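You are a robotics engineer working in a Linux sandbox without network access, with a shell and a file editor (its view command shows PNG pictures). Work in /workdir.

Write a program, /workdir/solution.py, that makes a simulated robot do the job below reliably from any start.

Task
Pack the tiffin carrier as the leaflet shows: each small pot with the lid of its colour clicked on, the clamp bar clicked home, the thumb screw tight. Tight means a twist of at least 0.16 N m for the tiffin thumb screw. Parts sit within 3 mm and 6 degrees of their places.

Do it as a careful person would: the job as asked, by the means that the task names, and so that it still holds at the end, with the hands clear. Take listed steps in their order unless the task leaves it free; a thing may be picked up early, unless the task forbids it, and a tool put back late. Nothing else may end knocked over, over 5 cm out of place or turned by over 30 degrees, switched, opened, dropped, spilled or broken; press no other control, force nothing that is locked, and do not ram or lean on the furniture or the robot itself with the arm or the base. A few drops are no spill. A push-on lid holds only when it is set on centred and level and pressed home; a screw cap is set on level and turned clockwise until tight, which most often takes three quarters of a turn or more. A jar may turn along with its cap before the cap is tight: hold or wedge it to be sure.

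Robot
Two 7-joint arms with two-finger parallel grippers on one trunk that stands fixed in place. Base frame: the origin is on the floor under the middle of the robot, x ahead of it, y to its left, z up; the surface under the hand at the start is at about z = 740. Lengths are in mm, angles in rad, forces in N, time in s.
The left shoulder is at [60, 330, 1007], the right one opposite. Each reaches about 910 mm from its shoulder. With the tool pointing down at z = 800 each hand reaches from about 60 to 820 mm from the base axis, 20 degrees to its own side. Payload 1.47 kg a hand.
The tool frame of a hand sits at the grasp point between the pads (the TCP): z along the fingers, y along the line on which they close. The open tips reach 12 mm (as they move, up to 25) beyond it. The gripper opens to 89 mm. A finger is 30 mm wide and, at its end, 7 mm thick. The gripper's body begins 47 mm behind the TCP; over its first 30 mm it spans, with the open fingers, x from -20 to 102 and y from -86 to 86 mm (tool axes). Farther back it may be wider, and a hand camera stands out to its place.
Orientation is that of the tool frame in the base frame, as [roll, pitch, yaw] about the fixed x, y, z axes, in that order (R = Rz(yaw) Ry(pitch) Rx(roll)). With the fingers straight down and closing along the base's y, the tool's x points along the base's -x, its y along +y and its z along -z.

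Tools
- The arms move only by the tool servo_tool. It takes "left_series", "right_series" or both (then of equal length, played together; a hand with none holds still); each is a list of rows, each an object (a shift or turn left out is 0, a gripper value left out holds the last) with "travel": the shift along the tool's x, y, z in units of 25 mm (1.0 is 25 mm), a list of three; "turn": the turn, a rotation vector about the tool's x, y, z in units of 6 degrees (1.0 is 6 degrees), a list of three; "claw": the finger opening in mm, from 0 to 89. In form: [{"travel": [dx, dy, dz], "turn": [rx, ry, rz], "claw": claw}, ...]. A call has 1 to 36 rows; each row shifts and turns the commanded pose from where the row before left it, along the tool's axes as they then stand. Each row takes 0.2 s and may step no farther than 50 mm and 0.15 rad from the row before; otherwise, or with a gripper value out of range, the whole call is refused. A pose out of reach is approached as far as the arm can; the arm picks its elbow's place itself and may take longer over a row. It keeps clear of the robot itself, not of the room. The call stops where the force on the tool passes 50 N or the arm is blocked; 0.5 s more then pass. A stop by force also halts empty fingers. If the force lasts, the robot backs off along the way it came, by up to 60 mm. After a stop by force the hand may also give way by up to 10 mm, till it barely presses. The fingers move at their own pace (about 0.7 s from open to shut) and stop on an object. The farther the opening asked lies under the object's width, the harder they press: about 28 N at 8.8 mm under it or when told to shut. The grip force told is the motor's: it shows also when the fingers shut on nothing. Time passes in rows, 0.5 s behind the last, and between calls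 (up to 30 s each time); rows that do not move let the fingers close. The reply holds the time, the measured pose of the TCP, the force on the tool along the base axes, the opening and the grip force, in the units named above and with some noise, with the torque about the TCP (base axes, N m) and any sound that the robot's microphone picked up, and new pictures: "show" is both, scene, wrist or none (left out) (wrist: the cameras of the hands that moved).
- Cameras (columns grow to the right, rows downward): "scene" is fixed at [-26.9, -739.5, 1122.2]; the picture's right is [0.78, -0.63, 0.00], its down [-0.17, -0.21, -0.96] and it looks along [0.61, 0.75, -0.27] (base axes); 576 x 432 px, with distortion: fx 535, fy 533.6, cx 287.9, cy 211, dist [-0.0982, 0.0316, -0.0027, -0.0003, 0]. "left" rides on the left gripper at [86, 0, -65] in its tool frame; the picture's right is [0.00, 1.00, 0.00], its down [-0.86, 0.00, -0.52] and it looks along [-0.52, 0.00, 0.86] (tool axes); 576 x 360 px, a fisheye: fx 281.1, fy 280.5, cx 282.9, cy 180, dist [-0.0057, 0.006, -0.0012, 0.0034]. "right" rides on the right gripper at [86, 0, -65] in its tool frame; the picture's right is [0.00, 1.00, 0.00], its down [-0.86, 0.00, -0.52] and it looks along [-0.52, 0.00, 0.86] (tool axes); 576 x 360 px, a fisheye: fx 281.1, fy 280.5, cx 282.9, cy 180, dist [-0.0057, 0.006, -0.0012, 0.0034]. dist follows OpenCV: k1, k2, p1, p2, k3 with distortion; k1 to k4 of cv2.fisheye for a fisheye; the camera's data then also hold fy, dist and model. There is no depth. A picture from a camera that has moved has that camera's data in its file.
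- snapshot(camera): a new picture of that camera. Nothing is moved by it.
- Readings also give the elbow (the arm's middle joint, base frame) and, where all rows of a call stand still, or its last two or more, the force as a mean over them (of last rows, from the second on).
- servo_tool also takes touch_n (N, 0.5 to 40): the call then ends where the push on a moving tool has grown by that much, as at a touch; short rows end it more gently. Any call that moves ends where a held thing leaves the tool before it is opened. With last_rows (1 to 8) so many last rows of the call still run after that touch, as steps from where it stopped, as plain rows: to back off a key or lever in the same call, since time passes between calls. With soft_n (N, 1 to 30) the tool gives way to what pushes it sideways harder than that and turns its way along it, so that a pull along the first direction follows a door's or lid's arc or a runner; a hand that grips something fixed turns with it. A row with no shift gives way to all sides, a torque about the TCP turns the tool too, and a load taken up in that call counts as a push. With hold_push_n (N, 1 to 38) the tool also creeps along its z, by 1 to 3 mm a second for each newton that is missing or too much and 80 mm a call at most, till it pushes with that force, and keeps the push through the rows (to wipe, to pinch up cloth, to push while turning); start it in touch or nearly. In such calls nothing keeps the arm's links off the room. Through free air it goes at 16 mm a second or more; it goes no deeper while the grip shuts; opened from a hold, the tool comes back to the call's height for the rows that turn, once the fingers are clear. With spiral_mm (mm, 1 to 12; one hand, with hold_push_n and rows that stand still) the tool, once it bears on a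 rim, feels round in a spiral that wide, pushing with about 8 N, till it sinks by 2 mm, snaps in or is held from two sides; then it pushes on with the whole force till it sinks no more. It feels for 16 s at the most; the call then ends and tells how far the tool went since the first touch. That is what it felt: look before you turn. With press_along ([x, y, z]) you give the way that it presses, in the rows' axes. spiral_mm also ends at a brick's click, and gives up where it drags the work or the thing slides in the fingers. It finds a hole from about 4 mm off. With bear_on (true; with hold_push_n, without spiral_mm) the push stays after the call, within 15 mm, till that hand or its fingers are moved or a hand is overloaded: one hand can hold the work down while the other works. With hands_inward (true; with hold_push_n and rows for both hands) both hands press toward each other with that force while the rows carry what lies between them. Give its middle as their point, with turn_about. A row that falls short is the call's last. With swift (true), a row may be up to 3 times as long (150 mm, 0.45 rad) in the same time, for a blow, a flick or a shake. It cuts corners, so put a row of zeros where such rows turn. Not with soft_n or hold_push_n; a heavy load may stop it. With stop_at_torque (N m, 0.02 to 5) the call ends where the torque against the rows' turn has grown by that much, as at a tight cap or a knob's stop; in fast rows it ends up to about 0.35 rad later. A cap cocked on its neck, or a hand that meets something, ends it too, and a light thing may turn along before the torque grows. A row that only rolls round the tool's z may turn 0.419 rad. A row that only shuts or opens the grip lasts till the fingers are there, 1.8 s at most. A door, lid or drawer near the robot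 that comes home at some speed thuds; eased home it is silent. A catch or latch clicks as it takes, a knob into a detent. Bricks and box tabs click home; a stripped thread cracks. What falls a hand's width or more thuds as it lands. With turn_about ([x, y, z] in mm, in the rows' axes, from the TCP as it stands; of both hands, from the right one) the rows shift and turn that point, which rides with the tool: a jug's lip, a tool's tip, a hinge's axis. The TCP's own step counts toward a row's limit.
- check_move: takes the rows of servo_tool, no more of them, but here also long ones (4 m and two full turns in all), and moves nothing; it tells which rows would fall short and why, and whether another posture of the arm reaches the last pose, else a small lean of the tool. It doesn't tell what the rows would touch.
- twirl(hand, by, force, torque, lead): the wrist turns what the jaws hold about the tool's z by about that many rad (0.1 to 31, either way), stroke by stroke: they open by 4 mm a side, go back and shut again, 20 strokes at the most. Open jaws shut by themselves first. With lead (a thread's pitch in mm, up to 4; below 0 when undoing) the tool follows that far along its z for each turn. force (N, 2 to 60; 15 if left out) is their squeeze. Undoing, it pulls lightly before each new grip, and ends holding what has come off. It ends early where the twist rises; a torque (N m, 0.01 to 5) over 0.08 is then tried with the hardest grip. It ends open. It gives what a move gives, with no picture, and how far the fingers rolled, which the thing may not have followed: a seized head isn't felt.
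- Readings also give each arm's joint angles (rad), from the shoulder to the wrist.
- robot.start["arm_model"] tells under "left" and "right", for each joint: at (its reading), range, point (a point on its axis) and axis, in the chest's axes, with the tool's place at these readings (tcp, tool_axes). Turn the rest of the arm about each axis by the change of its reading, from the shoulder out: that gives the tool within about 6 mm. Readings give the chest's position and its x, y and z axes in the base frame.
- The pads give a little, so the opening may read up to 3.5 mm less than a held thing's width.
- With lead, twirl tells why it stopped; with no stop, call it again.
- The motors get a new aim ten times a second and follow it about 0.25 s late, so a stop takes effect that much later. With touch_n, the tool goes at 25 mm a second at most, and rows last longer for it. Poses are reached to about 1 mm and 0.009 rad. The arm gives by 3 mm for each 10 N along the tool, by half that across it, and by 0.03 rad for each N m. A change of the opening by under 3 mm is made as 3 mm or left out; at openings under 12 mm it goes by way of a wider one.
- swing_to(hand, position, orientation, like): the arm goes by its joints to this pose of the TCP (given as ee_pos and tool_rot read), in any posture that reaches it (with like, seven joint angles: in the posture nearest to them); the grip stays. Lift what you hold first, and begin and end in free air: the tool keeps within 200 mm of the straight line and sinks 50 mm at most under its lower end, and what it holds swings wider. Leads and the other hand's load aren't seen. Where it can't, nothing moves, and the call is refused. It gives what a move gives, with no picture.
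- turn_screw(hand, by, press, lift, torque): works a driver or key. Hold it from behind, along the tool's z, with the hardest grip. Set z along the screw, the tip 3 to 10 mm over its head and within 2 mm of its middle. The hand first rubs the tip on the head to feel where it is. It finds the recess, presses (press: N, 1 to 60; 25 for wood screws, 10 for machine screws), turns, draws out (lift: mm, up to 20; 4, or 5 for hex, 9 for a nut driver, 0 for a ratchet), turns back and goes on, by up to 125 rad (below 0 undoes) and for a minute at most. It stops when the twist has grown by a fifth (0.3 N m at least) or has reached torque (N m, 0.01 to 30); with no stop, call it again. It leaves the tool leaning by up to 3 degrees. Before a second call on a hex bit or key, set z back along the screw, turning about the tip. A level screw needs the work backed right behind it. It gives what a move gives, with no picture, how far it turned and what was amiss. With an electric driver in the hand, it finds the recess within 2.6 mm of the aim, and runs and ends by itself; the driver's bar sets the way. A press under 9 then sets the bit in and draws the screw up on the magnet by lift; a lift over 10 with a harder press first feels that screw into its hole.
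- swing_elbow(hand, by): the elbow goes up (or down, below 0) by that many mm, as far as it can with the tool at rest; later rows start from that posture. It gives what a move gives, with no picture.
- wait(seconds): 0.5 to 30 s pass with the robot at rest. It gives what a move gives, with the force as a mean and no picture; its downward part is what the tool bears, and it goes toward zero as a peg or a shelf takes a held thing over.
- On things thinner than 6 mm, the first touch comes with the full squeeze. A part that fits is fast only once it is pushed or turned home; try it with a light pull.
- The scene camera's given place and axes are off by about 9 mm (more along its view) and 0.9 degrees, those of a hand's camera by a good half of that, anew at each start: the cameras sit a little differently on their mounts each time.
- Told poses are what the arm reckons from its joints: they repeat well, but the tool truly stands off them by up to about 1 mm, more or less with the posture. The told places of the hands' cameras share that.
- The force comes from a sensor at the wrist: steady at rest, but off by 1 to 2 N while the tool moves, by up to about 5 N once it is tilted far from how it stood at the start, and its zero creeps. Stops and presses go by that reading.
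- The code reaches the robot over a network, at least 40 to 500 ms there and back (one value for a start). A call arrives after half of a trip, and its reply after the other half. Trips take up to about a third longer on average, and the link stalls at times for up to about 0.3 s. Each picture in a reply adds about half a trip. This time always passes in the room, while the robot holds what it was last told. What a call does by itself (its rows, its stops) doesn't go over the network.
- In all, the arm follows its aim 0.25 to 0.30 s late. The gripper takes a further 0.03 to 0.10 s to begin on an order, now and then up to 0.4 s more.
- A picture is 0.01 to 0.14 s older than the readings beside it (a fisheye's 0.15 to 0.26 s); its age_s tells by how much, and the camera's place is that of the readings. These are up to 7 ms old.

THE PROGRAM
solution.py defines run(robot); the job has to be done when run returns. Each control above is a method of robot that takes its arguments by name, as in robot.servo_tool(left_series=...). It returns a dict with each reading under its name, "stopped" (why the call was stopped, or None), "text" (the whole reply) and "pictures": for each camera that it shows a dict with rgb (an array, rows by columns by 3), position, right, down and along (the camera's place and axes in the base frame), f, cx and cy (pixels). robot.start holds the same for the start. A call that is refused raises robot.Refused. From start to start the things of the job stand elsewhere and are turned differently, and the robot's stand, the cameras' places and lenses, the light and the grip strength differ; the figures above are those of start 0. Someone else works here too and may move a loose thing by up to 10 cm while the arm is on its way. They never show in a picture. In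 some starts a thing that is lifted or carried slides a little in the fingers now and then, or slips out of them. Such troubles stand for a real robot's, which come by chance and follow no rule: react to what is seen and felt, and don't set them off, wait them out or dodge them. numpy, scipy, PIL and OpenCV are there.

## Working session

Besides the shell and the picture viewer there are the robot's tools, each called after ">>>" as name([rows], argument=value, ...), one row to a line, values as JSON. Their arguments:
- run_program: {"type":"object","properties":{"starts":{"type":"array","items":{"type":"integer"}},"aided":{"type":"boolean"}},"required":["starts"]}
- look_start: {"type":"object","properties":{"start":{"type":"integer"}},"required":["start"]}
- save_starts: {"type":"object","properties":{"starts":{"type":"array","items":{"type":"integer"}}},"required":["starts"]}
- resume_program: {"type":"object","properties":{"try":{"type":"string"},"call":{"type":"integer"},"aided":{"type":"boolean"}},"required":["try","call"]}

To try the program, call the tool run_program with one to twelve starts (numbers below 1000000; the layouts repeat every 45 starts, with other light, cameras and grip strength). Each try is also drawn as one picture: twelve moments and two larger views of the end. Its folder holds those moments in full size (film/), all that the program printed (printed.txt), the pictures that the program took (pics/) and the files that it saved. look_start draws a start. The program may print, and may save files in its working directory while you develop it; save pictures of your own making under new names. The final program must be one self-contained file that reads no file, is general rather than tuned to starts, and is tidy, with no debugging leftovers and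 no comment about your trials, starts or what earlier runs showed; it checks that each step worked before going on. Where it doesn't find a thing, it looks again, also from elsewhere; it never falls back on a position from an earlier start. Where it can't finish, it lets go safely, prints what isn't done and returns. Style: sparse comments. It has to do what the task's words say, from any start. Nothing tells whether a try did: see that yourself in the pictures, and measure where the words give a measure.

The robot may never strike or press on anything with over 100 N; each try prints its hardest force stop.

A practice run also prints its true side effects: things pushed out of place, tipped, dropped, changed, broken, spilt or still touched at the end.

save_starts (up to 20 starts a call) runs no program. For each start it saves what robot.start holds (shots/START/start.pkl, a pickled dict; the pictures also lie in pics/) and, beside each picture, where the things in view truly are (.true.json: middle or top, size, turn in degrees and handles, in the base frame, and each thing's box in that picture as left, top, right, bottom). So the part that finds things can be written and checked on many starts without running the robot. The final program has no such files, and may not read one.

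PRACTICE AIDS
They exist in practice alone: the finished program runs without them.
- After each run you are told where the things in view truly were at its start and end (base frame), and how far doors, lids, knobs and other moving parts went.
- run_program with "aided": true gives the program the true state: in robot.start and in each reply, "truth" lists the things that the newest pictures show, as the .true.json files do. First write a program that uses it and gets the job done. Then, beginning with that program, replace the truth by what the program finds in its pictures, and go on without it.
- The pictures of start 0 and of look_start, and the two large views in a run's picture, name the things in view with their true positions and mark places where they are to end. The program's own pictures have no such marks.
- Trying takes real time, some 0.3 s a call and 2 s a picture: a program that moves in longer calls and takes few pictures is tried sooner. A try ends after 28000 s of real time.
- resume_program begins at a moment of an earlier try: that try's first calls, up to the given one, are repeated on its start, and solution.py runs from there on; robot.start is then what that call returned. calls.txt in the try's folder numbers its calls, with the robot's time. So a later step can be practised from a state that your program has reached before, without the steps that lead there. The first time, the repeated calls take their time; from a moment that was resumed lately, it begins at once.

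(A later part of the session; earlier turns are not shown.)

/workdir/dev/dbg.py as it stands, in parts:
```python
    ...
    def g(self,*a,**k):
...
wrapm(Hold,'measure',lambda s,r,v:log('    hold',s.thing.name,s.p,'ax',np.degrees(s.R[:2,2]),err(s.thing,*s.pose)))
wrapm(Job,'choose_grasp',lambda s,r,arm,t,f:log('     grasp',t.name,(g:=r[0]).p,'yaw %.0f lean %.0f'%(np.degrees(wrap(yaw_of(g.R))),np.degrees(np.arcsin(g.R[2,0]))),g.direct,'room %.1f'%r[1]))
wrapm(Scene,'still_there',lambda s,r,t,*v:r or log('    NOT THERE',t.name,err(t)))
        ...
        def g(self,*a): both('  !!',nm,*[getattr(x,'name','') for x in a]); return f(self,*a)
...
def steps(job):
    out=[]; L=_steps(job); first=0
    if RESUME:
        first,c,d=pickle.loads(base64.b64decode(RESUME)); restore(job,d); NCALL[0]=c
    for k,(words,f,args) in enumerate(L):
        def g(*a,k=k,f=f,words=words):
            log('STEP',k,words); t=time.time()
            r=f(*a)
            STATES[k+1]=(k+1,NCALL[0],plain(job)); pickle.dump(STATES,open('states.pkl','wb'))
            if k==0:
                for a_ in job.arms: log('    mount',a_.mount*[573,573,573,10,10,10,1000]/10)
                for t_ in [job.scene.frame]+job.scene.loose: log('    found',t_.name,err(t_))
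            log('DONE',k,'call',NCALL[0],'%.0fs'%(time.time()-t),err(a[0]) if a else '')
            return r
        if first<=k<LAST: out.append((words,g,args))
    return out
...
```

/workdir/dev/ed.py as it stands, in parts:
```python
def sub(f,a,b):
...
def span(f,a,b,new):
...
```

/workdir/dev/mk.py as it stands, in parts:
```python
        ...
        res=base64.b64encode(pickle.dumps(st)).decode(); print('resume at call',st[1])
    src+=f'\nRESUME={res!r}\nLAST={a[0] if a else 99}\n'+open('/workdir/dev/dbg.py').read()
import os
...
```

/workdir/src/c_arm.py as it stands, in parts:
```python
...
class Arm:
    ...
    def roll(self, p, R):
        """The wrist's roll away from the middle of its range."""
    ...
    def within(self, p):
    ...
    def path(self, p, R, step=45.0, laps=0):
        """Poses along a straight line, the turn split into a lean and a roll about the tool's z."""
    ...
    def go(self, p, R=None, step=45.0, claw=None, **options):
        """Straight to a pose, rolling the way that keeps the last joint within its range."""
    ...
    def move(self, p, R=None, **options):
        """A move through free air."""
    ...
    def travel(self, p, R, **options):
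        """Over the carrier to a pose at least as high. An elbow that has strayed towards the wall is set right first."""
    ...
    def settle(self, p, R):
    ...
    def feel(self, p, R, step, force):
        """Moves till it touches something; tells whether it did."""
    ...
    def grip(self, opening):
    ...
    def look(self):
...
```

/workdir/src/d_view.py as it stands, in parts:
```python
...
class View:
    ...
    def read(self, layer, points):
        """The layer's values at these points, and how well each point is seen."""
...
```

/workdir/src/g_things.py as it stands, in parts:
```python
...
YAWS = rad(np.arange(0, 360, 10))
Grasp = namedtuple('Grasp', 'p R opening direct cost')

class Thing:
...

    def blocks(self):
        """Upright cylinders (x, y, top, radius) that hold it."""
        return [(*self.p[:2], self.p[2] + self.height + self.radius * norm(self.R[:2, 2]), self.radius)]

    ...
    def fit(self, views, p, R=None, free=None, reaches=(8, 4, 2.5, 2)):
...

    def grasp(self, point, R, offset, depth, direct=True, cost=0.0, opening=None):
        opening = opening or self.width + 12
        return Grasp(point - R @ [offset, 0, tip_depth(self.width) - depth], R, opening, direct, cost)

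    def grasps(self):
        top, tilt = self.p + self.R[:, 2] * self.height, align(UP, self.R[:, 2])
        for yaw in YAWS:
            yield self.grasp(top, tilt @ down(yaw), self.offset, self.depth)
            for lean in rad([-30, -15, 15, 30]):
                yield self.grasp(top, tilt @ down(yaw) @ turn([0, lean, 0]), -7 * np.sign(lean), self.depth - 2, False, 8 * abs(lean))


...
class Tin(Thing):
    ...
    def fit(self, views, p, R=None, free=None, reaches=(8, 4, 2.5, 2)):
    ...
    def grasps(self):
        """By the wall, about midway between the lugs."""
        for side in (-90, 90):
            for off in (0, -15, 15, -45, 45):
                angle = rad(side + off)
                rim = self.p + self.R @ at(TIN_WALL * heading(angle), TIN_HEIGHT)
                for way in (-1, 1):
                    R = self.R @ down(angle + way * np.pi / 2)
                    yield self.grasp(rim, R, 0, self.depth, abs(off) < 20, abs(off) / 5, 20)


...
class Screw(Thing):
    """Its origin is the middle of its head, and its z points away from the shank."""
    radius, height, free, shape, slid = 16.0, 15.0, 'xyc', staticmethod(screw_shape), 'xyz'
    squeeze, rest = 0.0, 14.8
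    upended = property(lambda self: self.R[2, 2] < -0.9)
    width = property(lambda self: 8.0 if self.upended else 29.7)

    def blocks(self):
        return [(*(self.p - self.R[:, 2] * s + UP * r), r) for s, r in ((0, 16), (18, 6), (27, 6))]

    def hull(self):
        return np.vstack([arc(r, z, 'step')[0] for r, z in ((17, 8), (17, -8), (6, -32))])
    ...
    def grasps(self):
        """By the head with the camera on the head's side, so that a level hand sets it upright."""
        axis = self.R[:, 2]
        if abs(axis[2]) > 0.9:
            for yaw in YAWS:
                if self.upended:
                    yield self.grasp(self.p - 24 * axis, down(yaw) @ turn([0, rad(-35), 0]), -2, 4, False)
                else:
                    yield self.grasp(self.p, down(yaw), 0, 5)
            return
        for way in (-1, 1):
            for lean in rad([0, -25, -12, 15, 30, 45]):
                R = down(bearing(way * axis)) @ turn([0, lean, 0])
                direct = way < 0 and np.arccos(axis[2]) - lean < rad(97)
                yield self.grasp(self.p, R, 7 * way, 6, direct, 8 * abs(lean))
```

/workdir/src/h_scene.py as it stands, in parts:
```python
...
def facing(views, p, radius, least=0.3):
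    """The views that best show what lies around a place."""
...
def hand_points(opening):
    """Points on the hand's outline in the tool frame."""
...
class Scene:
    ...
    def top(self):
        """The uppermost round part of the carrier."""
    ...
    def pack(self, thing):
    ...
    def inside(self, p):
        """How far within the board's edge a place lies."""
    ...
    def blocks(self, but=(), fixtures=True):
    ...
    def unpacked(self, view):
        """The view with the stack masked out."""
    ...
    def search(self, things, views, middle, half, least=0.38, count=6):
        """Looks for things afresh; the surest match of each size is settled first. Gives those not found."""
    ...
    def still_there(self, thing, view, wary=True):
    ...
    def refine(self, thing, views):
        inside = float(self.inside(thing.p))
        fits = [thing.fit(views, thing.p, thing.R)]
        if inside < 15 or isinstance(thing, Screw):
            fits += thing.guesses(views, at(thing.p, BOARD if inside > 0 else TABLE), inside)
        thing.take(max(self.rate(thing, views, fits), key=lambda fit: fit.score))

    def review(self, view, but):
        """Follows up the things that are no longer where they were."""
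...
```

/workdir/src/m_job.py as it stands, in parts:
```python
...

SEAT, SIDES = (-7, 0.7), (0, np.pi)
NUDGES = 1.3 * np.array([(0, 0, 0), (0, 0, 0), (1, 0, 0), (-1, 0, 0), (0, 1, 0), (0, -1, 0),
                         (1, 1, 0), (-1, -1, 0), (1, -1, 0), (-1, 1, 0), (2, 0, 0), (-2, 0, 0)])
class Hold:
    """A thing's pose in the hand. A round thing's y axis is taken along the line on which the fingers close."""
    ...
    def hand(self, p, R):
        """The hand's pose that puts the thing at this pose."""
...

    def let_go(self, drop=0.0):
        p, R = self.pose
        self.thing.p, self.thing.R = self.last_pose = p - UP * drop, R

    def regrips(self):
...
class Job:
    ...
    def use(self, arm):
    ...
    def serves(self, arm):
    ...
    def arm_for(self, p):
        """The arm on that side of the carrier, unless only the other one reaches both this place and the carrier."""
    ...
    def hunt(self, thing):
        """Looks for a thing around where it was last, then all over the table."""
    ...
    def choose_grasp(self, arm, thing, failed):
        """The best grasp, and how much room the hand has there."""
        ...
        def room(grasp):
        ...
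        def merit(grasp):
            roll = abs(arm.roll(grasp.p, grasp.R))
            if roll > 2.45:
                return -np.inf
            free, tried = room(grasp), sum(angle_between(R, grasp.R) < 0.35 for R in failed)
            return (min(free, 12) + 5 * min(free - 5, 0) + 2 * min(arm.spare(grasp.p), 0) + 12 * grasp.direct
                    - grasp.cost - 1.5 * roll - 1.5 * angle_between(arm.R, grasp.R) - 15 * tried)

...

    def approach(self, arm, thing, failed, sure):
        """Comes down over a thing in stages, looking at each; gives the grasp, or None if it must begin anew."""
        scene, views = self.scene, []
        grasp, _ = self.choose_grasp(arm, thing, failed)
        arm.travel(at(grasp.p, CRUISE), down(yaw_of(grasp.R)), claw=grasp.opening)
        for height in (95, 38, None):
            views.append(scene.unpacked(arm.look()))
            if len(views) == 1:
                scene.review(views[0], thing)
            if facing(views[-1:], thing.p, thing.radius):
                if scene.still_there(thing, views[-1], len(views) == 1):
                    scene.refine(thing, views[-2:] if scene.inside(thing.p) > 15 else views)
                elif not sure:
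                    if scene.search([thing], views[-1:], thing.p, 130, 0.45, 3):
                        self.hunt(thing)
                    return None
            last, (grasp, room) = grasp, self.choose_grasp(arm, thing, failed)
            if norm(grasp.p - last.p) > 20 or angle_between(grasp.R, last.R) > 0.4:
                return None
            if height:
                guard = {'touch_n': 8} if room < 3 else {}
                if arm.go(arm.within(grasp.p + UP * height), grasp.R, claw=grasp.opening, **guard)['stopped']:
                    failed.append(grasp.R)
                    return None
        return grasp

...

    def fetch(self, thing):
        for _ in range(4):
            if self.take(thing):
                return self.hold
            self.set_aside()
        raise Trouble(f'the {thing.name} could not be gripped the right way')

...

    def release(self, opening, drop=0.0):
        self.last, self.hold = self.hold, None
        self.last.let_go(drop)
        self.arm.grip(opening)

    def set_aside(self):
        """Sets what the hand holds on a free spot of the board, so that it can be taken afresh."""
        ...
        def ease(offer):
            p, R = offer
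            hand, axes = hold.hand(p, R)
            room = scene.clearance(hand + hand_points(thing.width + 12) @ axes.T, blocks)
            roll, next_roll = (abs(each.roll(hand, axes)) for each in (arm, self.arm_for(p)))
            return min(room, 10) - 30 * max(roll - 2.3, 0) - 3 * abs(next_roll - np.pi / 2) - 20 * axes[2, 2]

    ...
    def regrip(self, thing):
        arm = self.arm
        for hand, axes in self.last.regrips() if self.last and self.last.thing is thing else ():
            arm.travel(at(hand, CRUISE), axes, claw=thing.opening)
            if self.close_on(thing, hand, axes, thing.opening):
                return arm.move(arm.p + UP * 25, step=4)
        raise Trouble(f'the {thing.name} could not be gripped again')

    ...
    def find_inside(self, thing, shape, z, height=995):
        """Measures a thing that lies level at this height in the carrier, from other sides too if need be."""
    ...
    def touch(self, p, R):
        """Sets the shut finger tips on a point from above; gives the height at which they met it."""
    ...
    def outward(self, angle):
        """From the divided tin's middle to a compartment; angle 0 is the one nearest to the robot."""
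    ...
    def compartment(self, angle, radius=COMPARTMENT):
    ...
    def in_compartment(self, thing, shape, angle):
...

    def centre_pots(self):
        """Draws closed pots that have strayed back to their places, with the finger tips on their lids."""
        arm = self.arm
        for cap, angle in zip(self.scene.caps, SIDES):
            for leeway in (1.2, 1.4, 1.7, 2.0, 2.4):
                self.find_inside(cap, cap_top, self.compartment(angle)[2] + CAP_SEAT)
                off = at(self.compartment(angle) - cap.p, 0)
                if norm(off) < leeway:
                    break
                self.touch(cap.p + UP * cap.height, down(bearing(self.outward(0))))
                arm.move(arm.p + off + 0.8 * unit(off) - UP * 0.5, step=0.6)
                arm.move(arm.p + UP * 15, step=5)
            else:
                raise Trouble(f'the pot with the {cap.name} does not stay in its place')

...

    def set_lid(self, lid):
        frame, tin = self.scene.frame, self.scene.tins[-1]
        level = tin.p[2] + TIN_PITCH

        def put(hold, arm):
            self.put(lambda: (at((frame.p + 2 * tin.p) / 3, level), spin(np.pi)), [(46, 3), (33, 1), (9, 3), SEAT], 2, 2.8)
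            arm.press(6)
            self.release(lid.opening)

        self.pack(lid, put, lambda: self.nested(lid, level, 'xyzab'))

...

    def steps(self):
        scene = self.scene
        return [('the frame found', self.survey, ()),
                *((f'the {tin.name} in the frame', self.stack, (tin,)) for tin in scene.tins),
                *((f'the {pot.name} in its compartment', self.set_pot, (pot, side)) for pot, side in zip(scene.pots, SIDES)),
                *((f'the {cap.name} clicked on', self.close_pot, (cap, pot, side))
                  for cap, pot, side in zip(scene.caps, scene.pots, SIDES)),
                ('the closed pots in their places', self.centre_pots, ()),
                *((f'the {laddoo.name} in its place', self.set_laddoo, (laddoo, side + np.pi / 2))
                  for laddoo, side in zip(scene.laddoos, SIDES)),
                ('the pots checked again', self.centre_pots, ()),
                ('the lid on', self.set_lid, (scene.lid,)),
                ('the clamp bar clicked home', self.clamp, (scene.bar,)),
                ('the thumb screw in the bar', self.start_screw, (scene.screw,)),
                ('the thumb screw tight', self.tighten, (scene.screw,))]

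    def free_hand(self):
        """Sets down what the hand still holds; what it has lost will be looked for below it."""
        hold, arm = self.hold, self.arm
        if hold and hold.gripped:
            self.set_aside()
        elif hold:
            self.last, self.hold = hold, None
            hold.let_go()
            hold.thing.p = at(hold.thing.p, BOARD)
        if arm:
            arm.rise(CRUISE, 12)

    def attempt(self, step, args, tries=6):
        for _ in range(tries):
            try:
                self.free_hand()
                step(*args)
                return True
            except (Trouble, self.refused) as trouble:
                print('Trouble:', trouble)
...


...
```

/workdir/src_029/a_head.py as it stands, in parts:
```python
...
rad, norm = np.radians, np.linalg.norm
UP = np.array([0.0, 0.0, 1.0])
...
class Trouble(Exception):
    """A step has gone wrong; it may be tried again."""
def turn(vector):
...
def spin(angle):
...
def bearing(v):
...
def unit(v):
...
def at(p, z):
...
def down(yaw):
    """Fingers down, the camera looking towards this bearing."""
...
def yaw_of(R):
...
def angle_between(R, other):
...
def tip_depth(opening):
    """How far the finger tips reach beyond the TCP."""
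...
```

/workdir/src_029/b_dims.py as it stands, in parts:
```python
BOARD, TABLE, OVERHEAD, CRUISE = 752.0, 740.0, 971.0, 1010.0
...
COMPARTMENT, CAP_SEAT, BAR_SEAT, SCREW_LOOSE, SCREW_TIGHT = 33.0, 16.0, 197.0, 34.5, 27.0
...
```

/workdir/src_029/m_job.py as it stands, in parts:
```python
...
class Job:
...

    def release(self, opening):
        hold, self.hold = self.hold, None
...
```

```bash
cd /workdir && cat > /tmp/e.py <<'E'
import sys; sys.path.insert(0,'/workdir/dev')
from ed import *
# grasps carry their width
sub('g_things.py',"'p R opening direct cost')","'p R opening width direct cost', defaults=(True, 0.0))")
span('g_things.py',"    def grasp(self, point","    def grasps(self):","""    def grasp(self, point, R, offset, depth, direct=True, cost=0.0, width=None):
        width = width or self.width
        return Grasp(point - R @ [offset, 0, tip_depth(width) - depth], R, max(width + 12, 20), width, direct, cost)

""")
sub('g_things.py',"abs(off) / 5, 20)","abs(off) / 5)")
span('g_things.py',"    squeeze, rest = 0.0, 14.8","    def blocks(self):","""    width, squeeze, rest = 29.7, 0.0, 14.8

""")
span('g_things.py','''        """By the head with the camera''',None,'''        """By the head with the camera on the head's side, so that a level hand sets it upright; else by the shank."""
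        axis = self.R[:, 2]
        if axis[2] > 0.9:
            yield from (self.grasp(self.p, down(yaw), 0, 5) for yaw in YAWS)
        elif axis[2] < -0.9:
            yield from (self.grasp(self.p - 24 * axis, down(yaw) @ turn([0, rad(-35), 0]), -2, 4, False, 0, 8) for yaw in YAWS)
        else:
            for way in (-1, 1):
                for lean in rad([0, -25, -12, 15, 30]):
                    R = down(bearing(way * axis)) @ turn([0, lean, 0])
                    direct = way < 0 and rad(60) < np.arccos(axis[2]) + lean < rad(97)
                    yield self.grasp(self.p, R, 7 * way, 6, direct, 8 * abs(lean))
                yield self.grasp(self.p - 22 * axis, down(bearing(way * axis)), -9 * way, 5, False, 3, 8)
''')
span('m_job.py',"    def approach(self","    def fetch(self",'''    def approach(self, arm, thing, views, failed, sure):
        """Comes down over a thing in stages, looking at each; gives the grasp, or None if it must begin anew."""
        scene = self.scene
        grasp, _ = self.choose_grasp(arm, thing, failed)
        arm.travel(at(grasp.p, CRUISE), down(yaw_of(grasp.R)), claw=grasp.opening)
        for stage, height in enumerate((95, 38, None)):
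            view = scene.unpacked(arm.look())
            if stage == 0:
                scene.review(view, thing)
            if facing([view], thing.p, thing.radius):
                if scene.still_there(thing, view, stage == 0):
                    views.append(view)
                    scene.refine(thing, views)
                elif not sure:
                    views.clear()
                    if scene.search([thing], [view], thing.p, 130, 0.45, 3):
                        self.hunt(thing)
                    return None
            last, (grasp, room) = grasp, self.choose_grasp(arm, thing, failed)
            if norm(grasp.p - last.p) > 20 or angle_between(grasp.R, last.R) > 0.4 or not height and grasp.width != last.width:
                return None
            if height:
                guard = {'touch_n': 8} if room < 3 else {}
                if arm.go(arm.within(grasp.p + UP * height), grasp.R, claw=grasp.opening, **guard)['stopped']:
                    failed.append(grasp)
                    return None
        return grasp

    def close_on(self, thing, grasp):
        """Down to a grasp, and grips; tells whether the thing is in the hand."""
        arm = self.arm
        if not (arm.feel(grasp.p + UP * 24, grasp.R, 5, 8) or arm.feel(grasp.p, grasp.R, 3, 5)):
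            arm.settle(grasp.p, grasp.R)
        if norm(arm.p - grasp.p) < 2.5:
            arm.grip(thing.squeeze)
            if abs(arm.width - grasp.width) < 2.5:
                self.hold = Hold(arm, thing)
                return True
            arm.grip(grasp.opening)
        return False

    def take(self, thing):
        """Grips a thing and lifts it; tells whether it can go to its place as it is held."""
        views, failed, sure = [], [], False
        for _ in range(10):
            if thing.p is None:
                self.hunt(thing)
            arm, before = self.use(self.arm_for(thing.p)), thing.p
            grasp = self.approach(arm, thing, views, failed, sure)
            sure = not grasp and norm(thing.p - before) < 5
            if grasp:
                if self.close_on(thing, grasp):
                    arm.move(arm.p + UP * 25, step=8)
                    return grasp.direct and self.serves(arm)
                views.clear()
                failed.append(grasp)
        raise Trouble(f'the {thing.name} could not be gripped')

''')
sub('m_job.py',"            free, tried = room(grasp), sum(angle_between(R, grasp.R) < 0.35 for R in failed)\n",
"            free = room(grasp)\n            tried = sum(angle_between(other.R, grasp.R) < 0.35 and other.width == grasp.width for other in failed)\n")
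sub('m_job.py',"if self.close_on(thing, hand, axes, thing.opening):","if self.close_on(thing, Grasp(hand, axes, thing.opening, thing.width)):")
sub('m_job.py',"hand_points(thing.width + 12)","hand_points(round(hold.width) + 12)")
span('h_scene.py',"        inside = float(self.inside(thing.p))\n","        if inside < 15 or","""        inside = float(self.inside(thing.p))
        views = sorted(views, key=lambda view: norm(view.eye - thing.p))[:2 if inside > 15 else 4]
        fits = [thing.fit(views, thing.p, thing.R)]
""")
# laddoos go down to the floor again
sub('m_job.py',"""    def let_go(self, drop=0.0):
        p, R = self.pose
        self.thing.p, self.thing.R = self.last_pose = p - UP * drop, R
""","""    def let_go(self):
        self.thing.p, self.thing.R = self.last_pose = self.pose
""")
sub('m_job.py',"def release(self, opening, drop=0.0):","def release(self, opening):")
sub('m_job.py',"self.last.let_go(drop)","self.last.let_go()")
span('m_job.py',"    def centre_pots(self","    def set_lid(self",'''    def draw(self, thing, shift):
        """Draws a thing along the divided tin's floor with the finger tips on its top."""
        self.touch(thing.p + UP * thing.height, down(bearing(self.outward(0))))
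        self.arm.move(self.arm.p + shift + 0.8 * unit(shift), step=0.6, hold_push_n=2)
        self.arm.move(self.arm.p + UP * 15, step=5)

    def centre_pots(self):
        for cap, angle in zip(self.scene.caps, SIDES):
            for leeway in (1.1, 1.3, 1.6, 2.0, 2.4):
                self.find_inside(cap, cap_top, self.compartment(angle)[2] + CAP_SEAT)
                off = at(self.compartment(angle) - cap.p, 0)
                if norm(off) < leeway:
                    break
                self.draw(cap, off)
            else:
                raise Trouble(f'the pot with the {cap.name} does not stay in its place')

    def set_laddoo(self, laddoo, angle):
        """The fingers only fit in at one place between the pots' lids and the wall, and stay clear of the dividers."""
        def put(hold, arm):
            if abs(hold.p[0]) > 2:
                self.set_aside()
                hold, arm = self.fetch(laddoo), self.arm
            yaws = bearing(self.outward(angle)) + np.array([0, np.pi])
            R = spin(min(yaws, key=lambda yaw: abs(arm.roll(self.compartment(angle), down(yaw)))))

            def place():
                beyond = (R @ hold.R.T @ hold.p) @ self.outward(angle)
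                return self.compartment(angle, np.clip(COMPARTMENT - beyond + 0.4, 33.2, 35) + beyond), R

            self.put(place, [(50, 3), (8, 2), (1.5, 0.7)], 2, 5)
            self.release(laddoo.opening)

        def check():
            """One that lies beyond the fingers' reach is rolled back."""
            for _ in range(5):
                placed = self.in_compartment(laddoo, laddoo_shape, angle)
                off = self.compartment(angle) - laddoo.p
                if not 4.2 < norm(off) < 16:
                    break
                self.draw(laddoo, 1.6 * off)
            return placed

        self.pack(laddoo, put, check)

''')
# steps that the later ones do not depend on
span('m_job.py',"    def steps(self):","    def free_hand(self):",'''    def steps(self):
        scene = self.scene
        return [Step('the frame found', self.survey),
                *(Step(f'the {tin.name} in the frame', self.stack, (tin,)) for tin in scene.tins),
                *(Step(f'the {pot.name} in its compartment', self.set_pot, (pot, side)) for pot, side in zip(scene.pots, SIDES)),
                *(Step(f'the {cap.name} clicked on', self.close_pot, (cap, pot, side))
                  for cap, pot, side in zip(scene.caps, scene.pots, SIDES)),
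                Step('the closed pots centred', self.centre_pots, vital=False),
                *(Step(f'the {laddoo.name} in its place', self.set_laddoo, (laddoo, side + np.pi / 2), vital=False)
                  for laddoo, side in zip(scene.laddoos, SIDES)),
                Step('the pots still in their places', self.centre_pots, vital=False),
                Step('the lid on', self.set_lid, (scene.lid,)),
                Step('the clamp bar clicked home', self.clamp, (scene.bar,)),
                Step('the thumb screw in the bar', self.start_screw, (scene.screw,)),
                Step('the thumb screw tight', self.tighten, (scene.screw,))]

''')
span('m_job.py',"    def attempt(self",None,'''    def attempt(self, work, args=()):
        for _ in range(6):
            try:
                self.free_hand()
                work(*args)
                return True
            except (Trouble, self.refused) as trouble:
                print('Trouble:', trouble)
        return False


def run(robot):
    job, undone = Job(robot), []
    for step in job.steps():
        if any(failed.vital for failed in undone) or not job.attempt(step.work, step.args):
            undone.append(step)
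    job.attempt(job.park)
    if undone:
        print('Not done:', '; '.join(step.words for step in undone))
''')
sub('m_job.py',"SEAT, SIDES = (-7, 0.7), (0, np.pi)\n","Step = namedtuple('Step', 'words work args vital', defaults=((), True))\nSEAT, SIDES = (-7, 0.7), (0, np.pi)\n")
E
python3 /tmp/e.py; python3 - <<'E'
s=open('/workdir/dev/dbg.py').read()
s=s.replace("for k,(words,f,args) in enumerate(L):","for k,(words,f,args,vital) in enumerate(L):").replace("out.append((words,g,args))","out.append(Step(words,g,args,vital))")
s=s.replace("g.direct,'room","g.direct,g.width,'room")
open('/workdir/dev/dbg.py','w').write(s)
E
grep -n "upended\|thing.opening" src/*.py; python3 dev/mk.py 99 036_start16 15
```

```text
src/m_job.py:315:            arm.travel(at(hand, CRUISE), axes, claw=thing.opening)
src/m_job.py:316:            if self.close_on(thing, Grasp(hand, axes, thing.opening, thing.width)):
resume at call 388
```

```bash
cd /workdir; ls; wc -l src/*.py solution.py; tail -30 solution.py
```

```text
__pycache__
dev
pics
runs
shots
solution.py
src
src_029
src_old
start0
    72 src/a_head.py
     9 src/b_dims.py
   191 src/c_arm.py
   208 src/d_view.py
    90 src/e_shapes.py
    72 src/f_maps.py
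   231 src/g_things.py
   225 src/h_scene.py
   602 src/m_job.py
  1812 solution.py
  3512 total
        first,c,d=pickle.loads(base64.b64decode(RESUME)); restore(job,d); NCALL[0]=c
    for k,(words,f,args,vital) in enumerate(L):
        def g(*a,k=k,f=f,words=words):
            log('STEP',k,words); t=time.time()
            r=f(*a)
            STATES[k+1]=(k+1,NCALL[0],plain(job)); pickle.dump(STATES,open('states.pkl','wb'))
            if k==0:
                for a_ in job.arms: log('    mount',a_.mount*[573,573,573,10,10,10,1000]/10)
                for t_ in [job.scene.frame]+job.scene.loose: log('    found',t_.name,err(t_))
            log('DONE',k,'call',NCALL[0],'%.0fs'%(time.time()-t),err(a[0]) if a else '')
            return r
        if first<=k<LAST: out.append(Step(words,g,args,vital))
    return out
Job.steps=steps
_run=run
def run(robot):
    t=time.time()
    try: _run(robot)
    except Exception: both(traceback.format_exc()[-900:])
    both('steps done',max(STATES,default=0),'calls',NCALL[0],'shots',len(SHOTS),'%.0fs'%(time.time()-t))
    for s in SHOTS: s['pic']={k:v for k,v in s['pic'].items()}
    pickle.dump(SHOTS,open('shots.pkl','wb'))

_fit=Fit.__init__
def fit_init(self,views,shape,p,R=None,free='xy',reaches=(8,4,2.5,2),axes=np.eye(3),pivot=0.0):
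    _fit(self,views,shape,p,R,free,reaches,axes,pivot)
    if 'zab' in free: LASTFIT[0]=(self.p,np.degrees(self.R[:2,2]),round(self.score,2))
    if axes is not None and not np.allclose(axes,np.eye(3)):
        log('      fit',free,reaches[0],'sc %.2f n %d'%(self.score,self.count),'dp',axes.T@(self.p-p),'dr',np.degrees(axes.T@rotvec(self.R@R.T)))
Fit.__init__=fit_init
```

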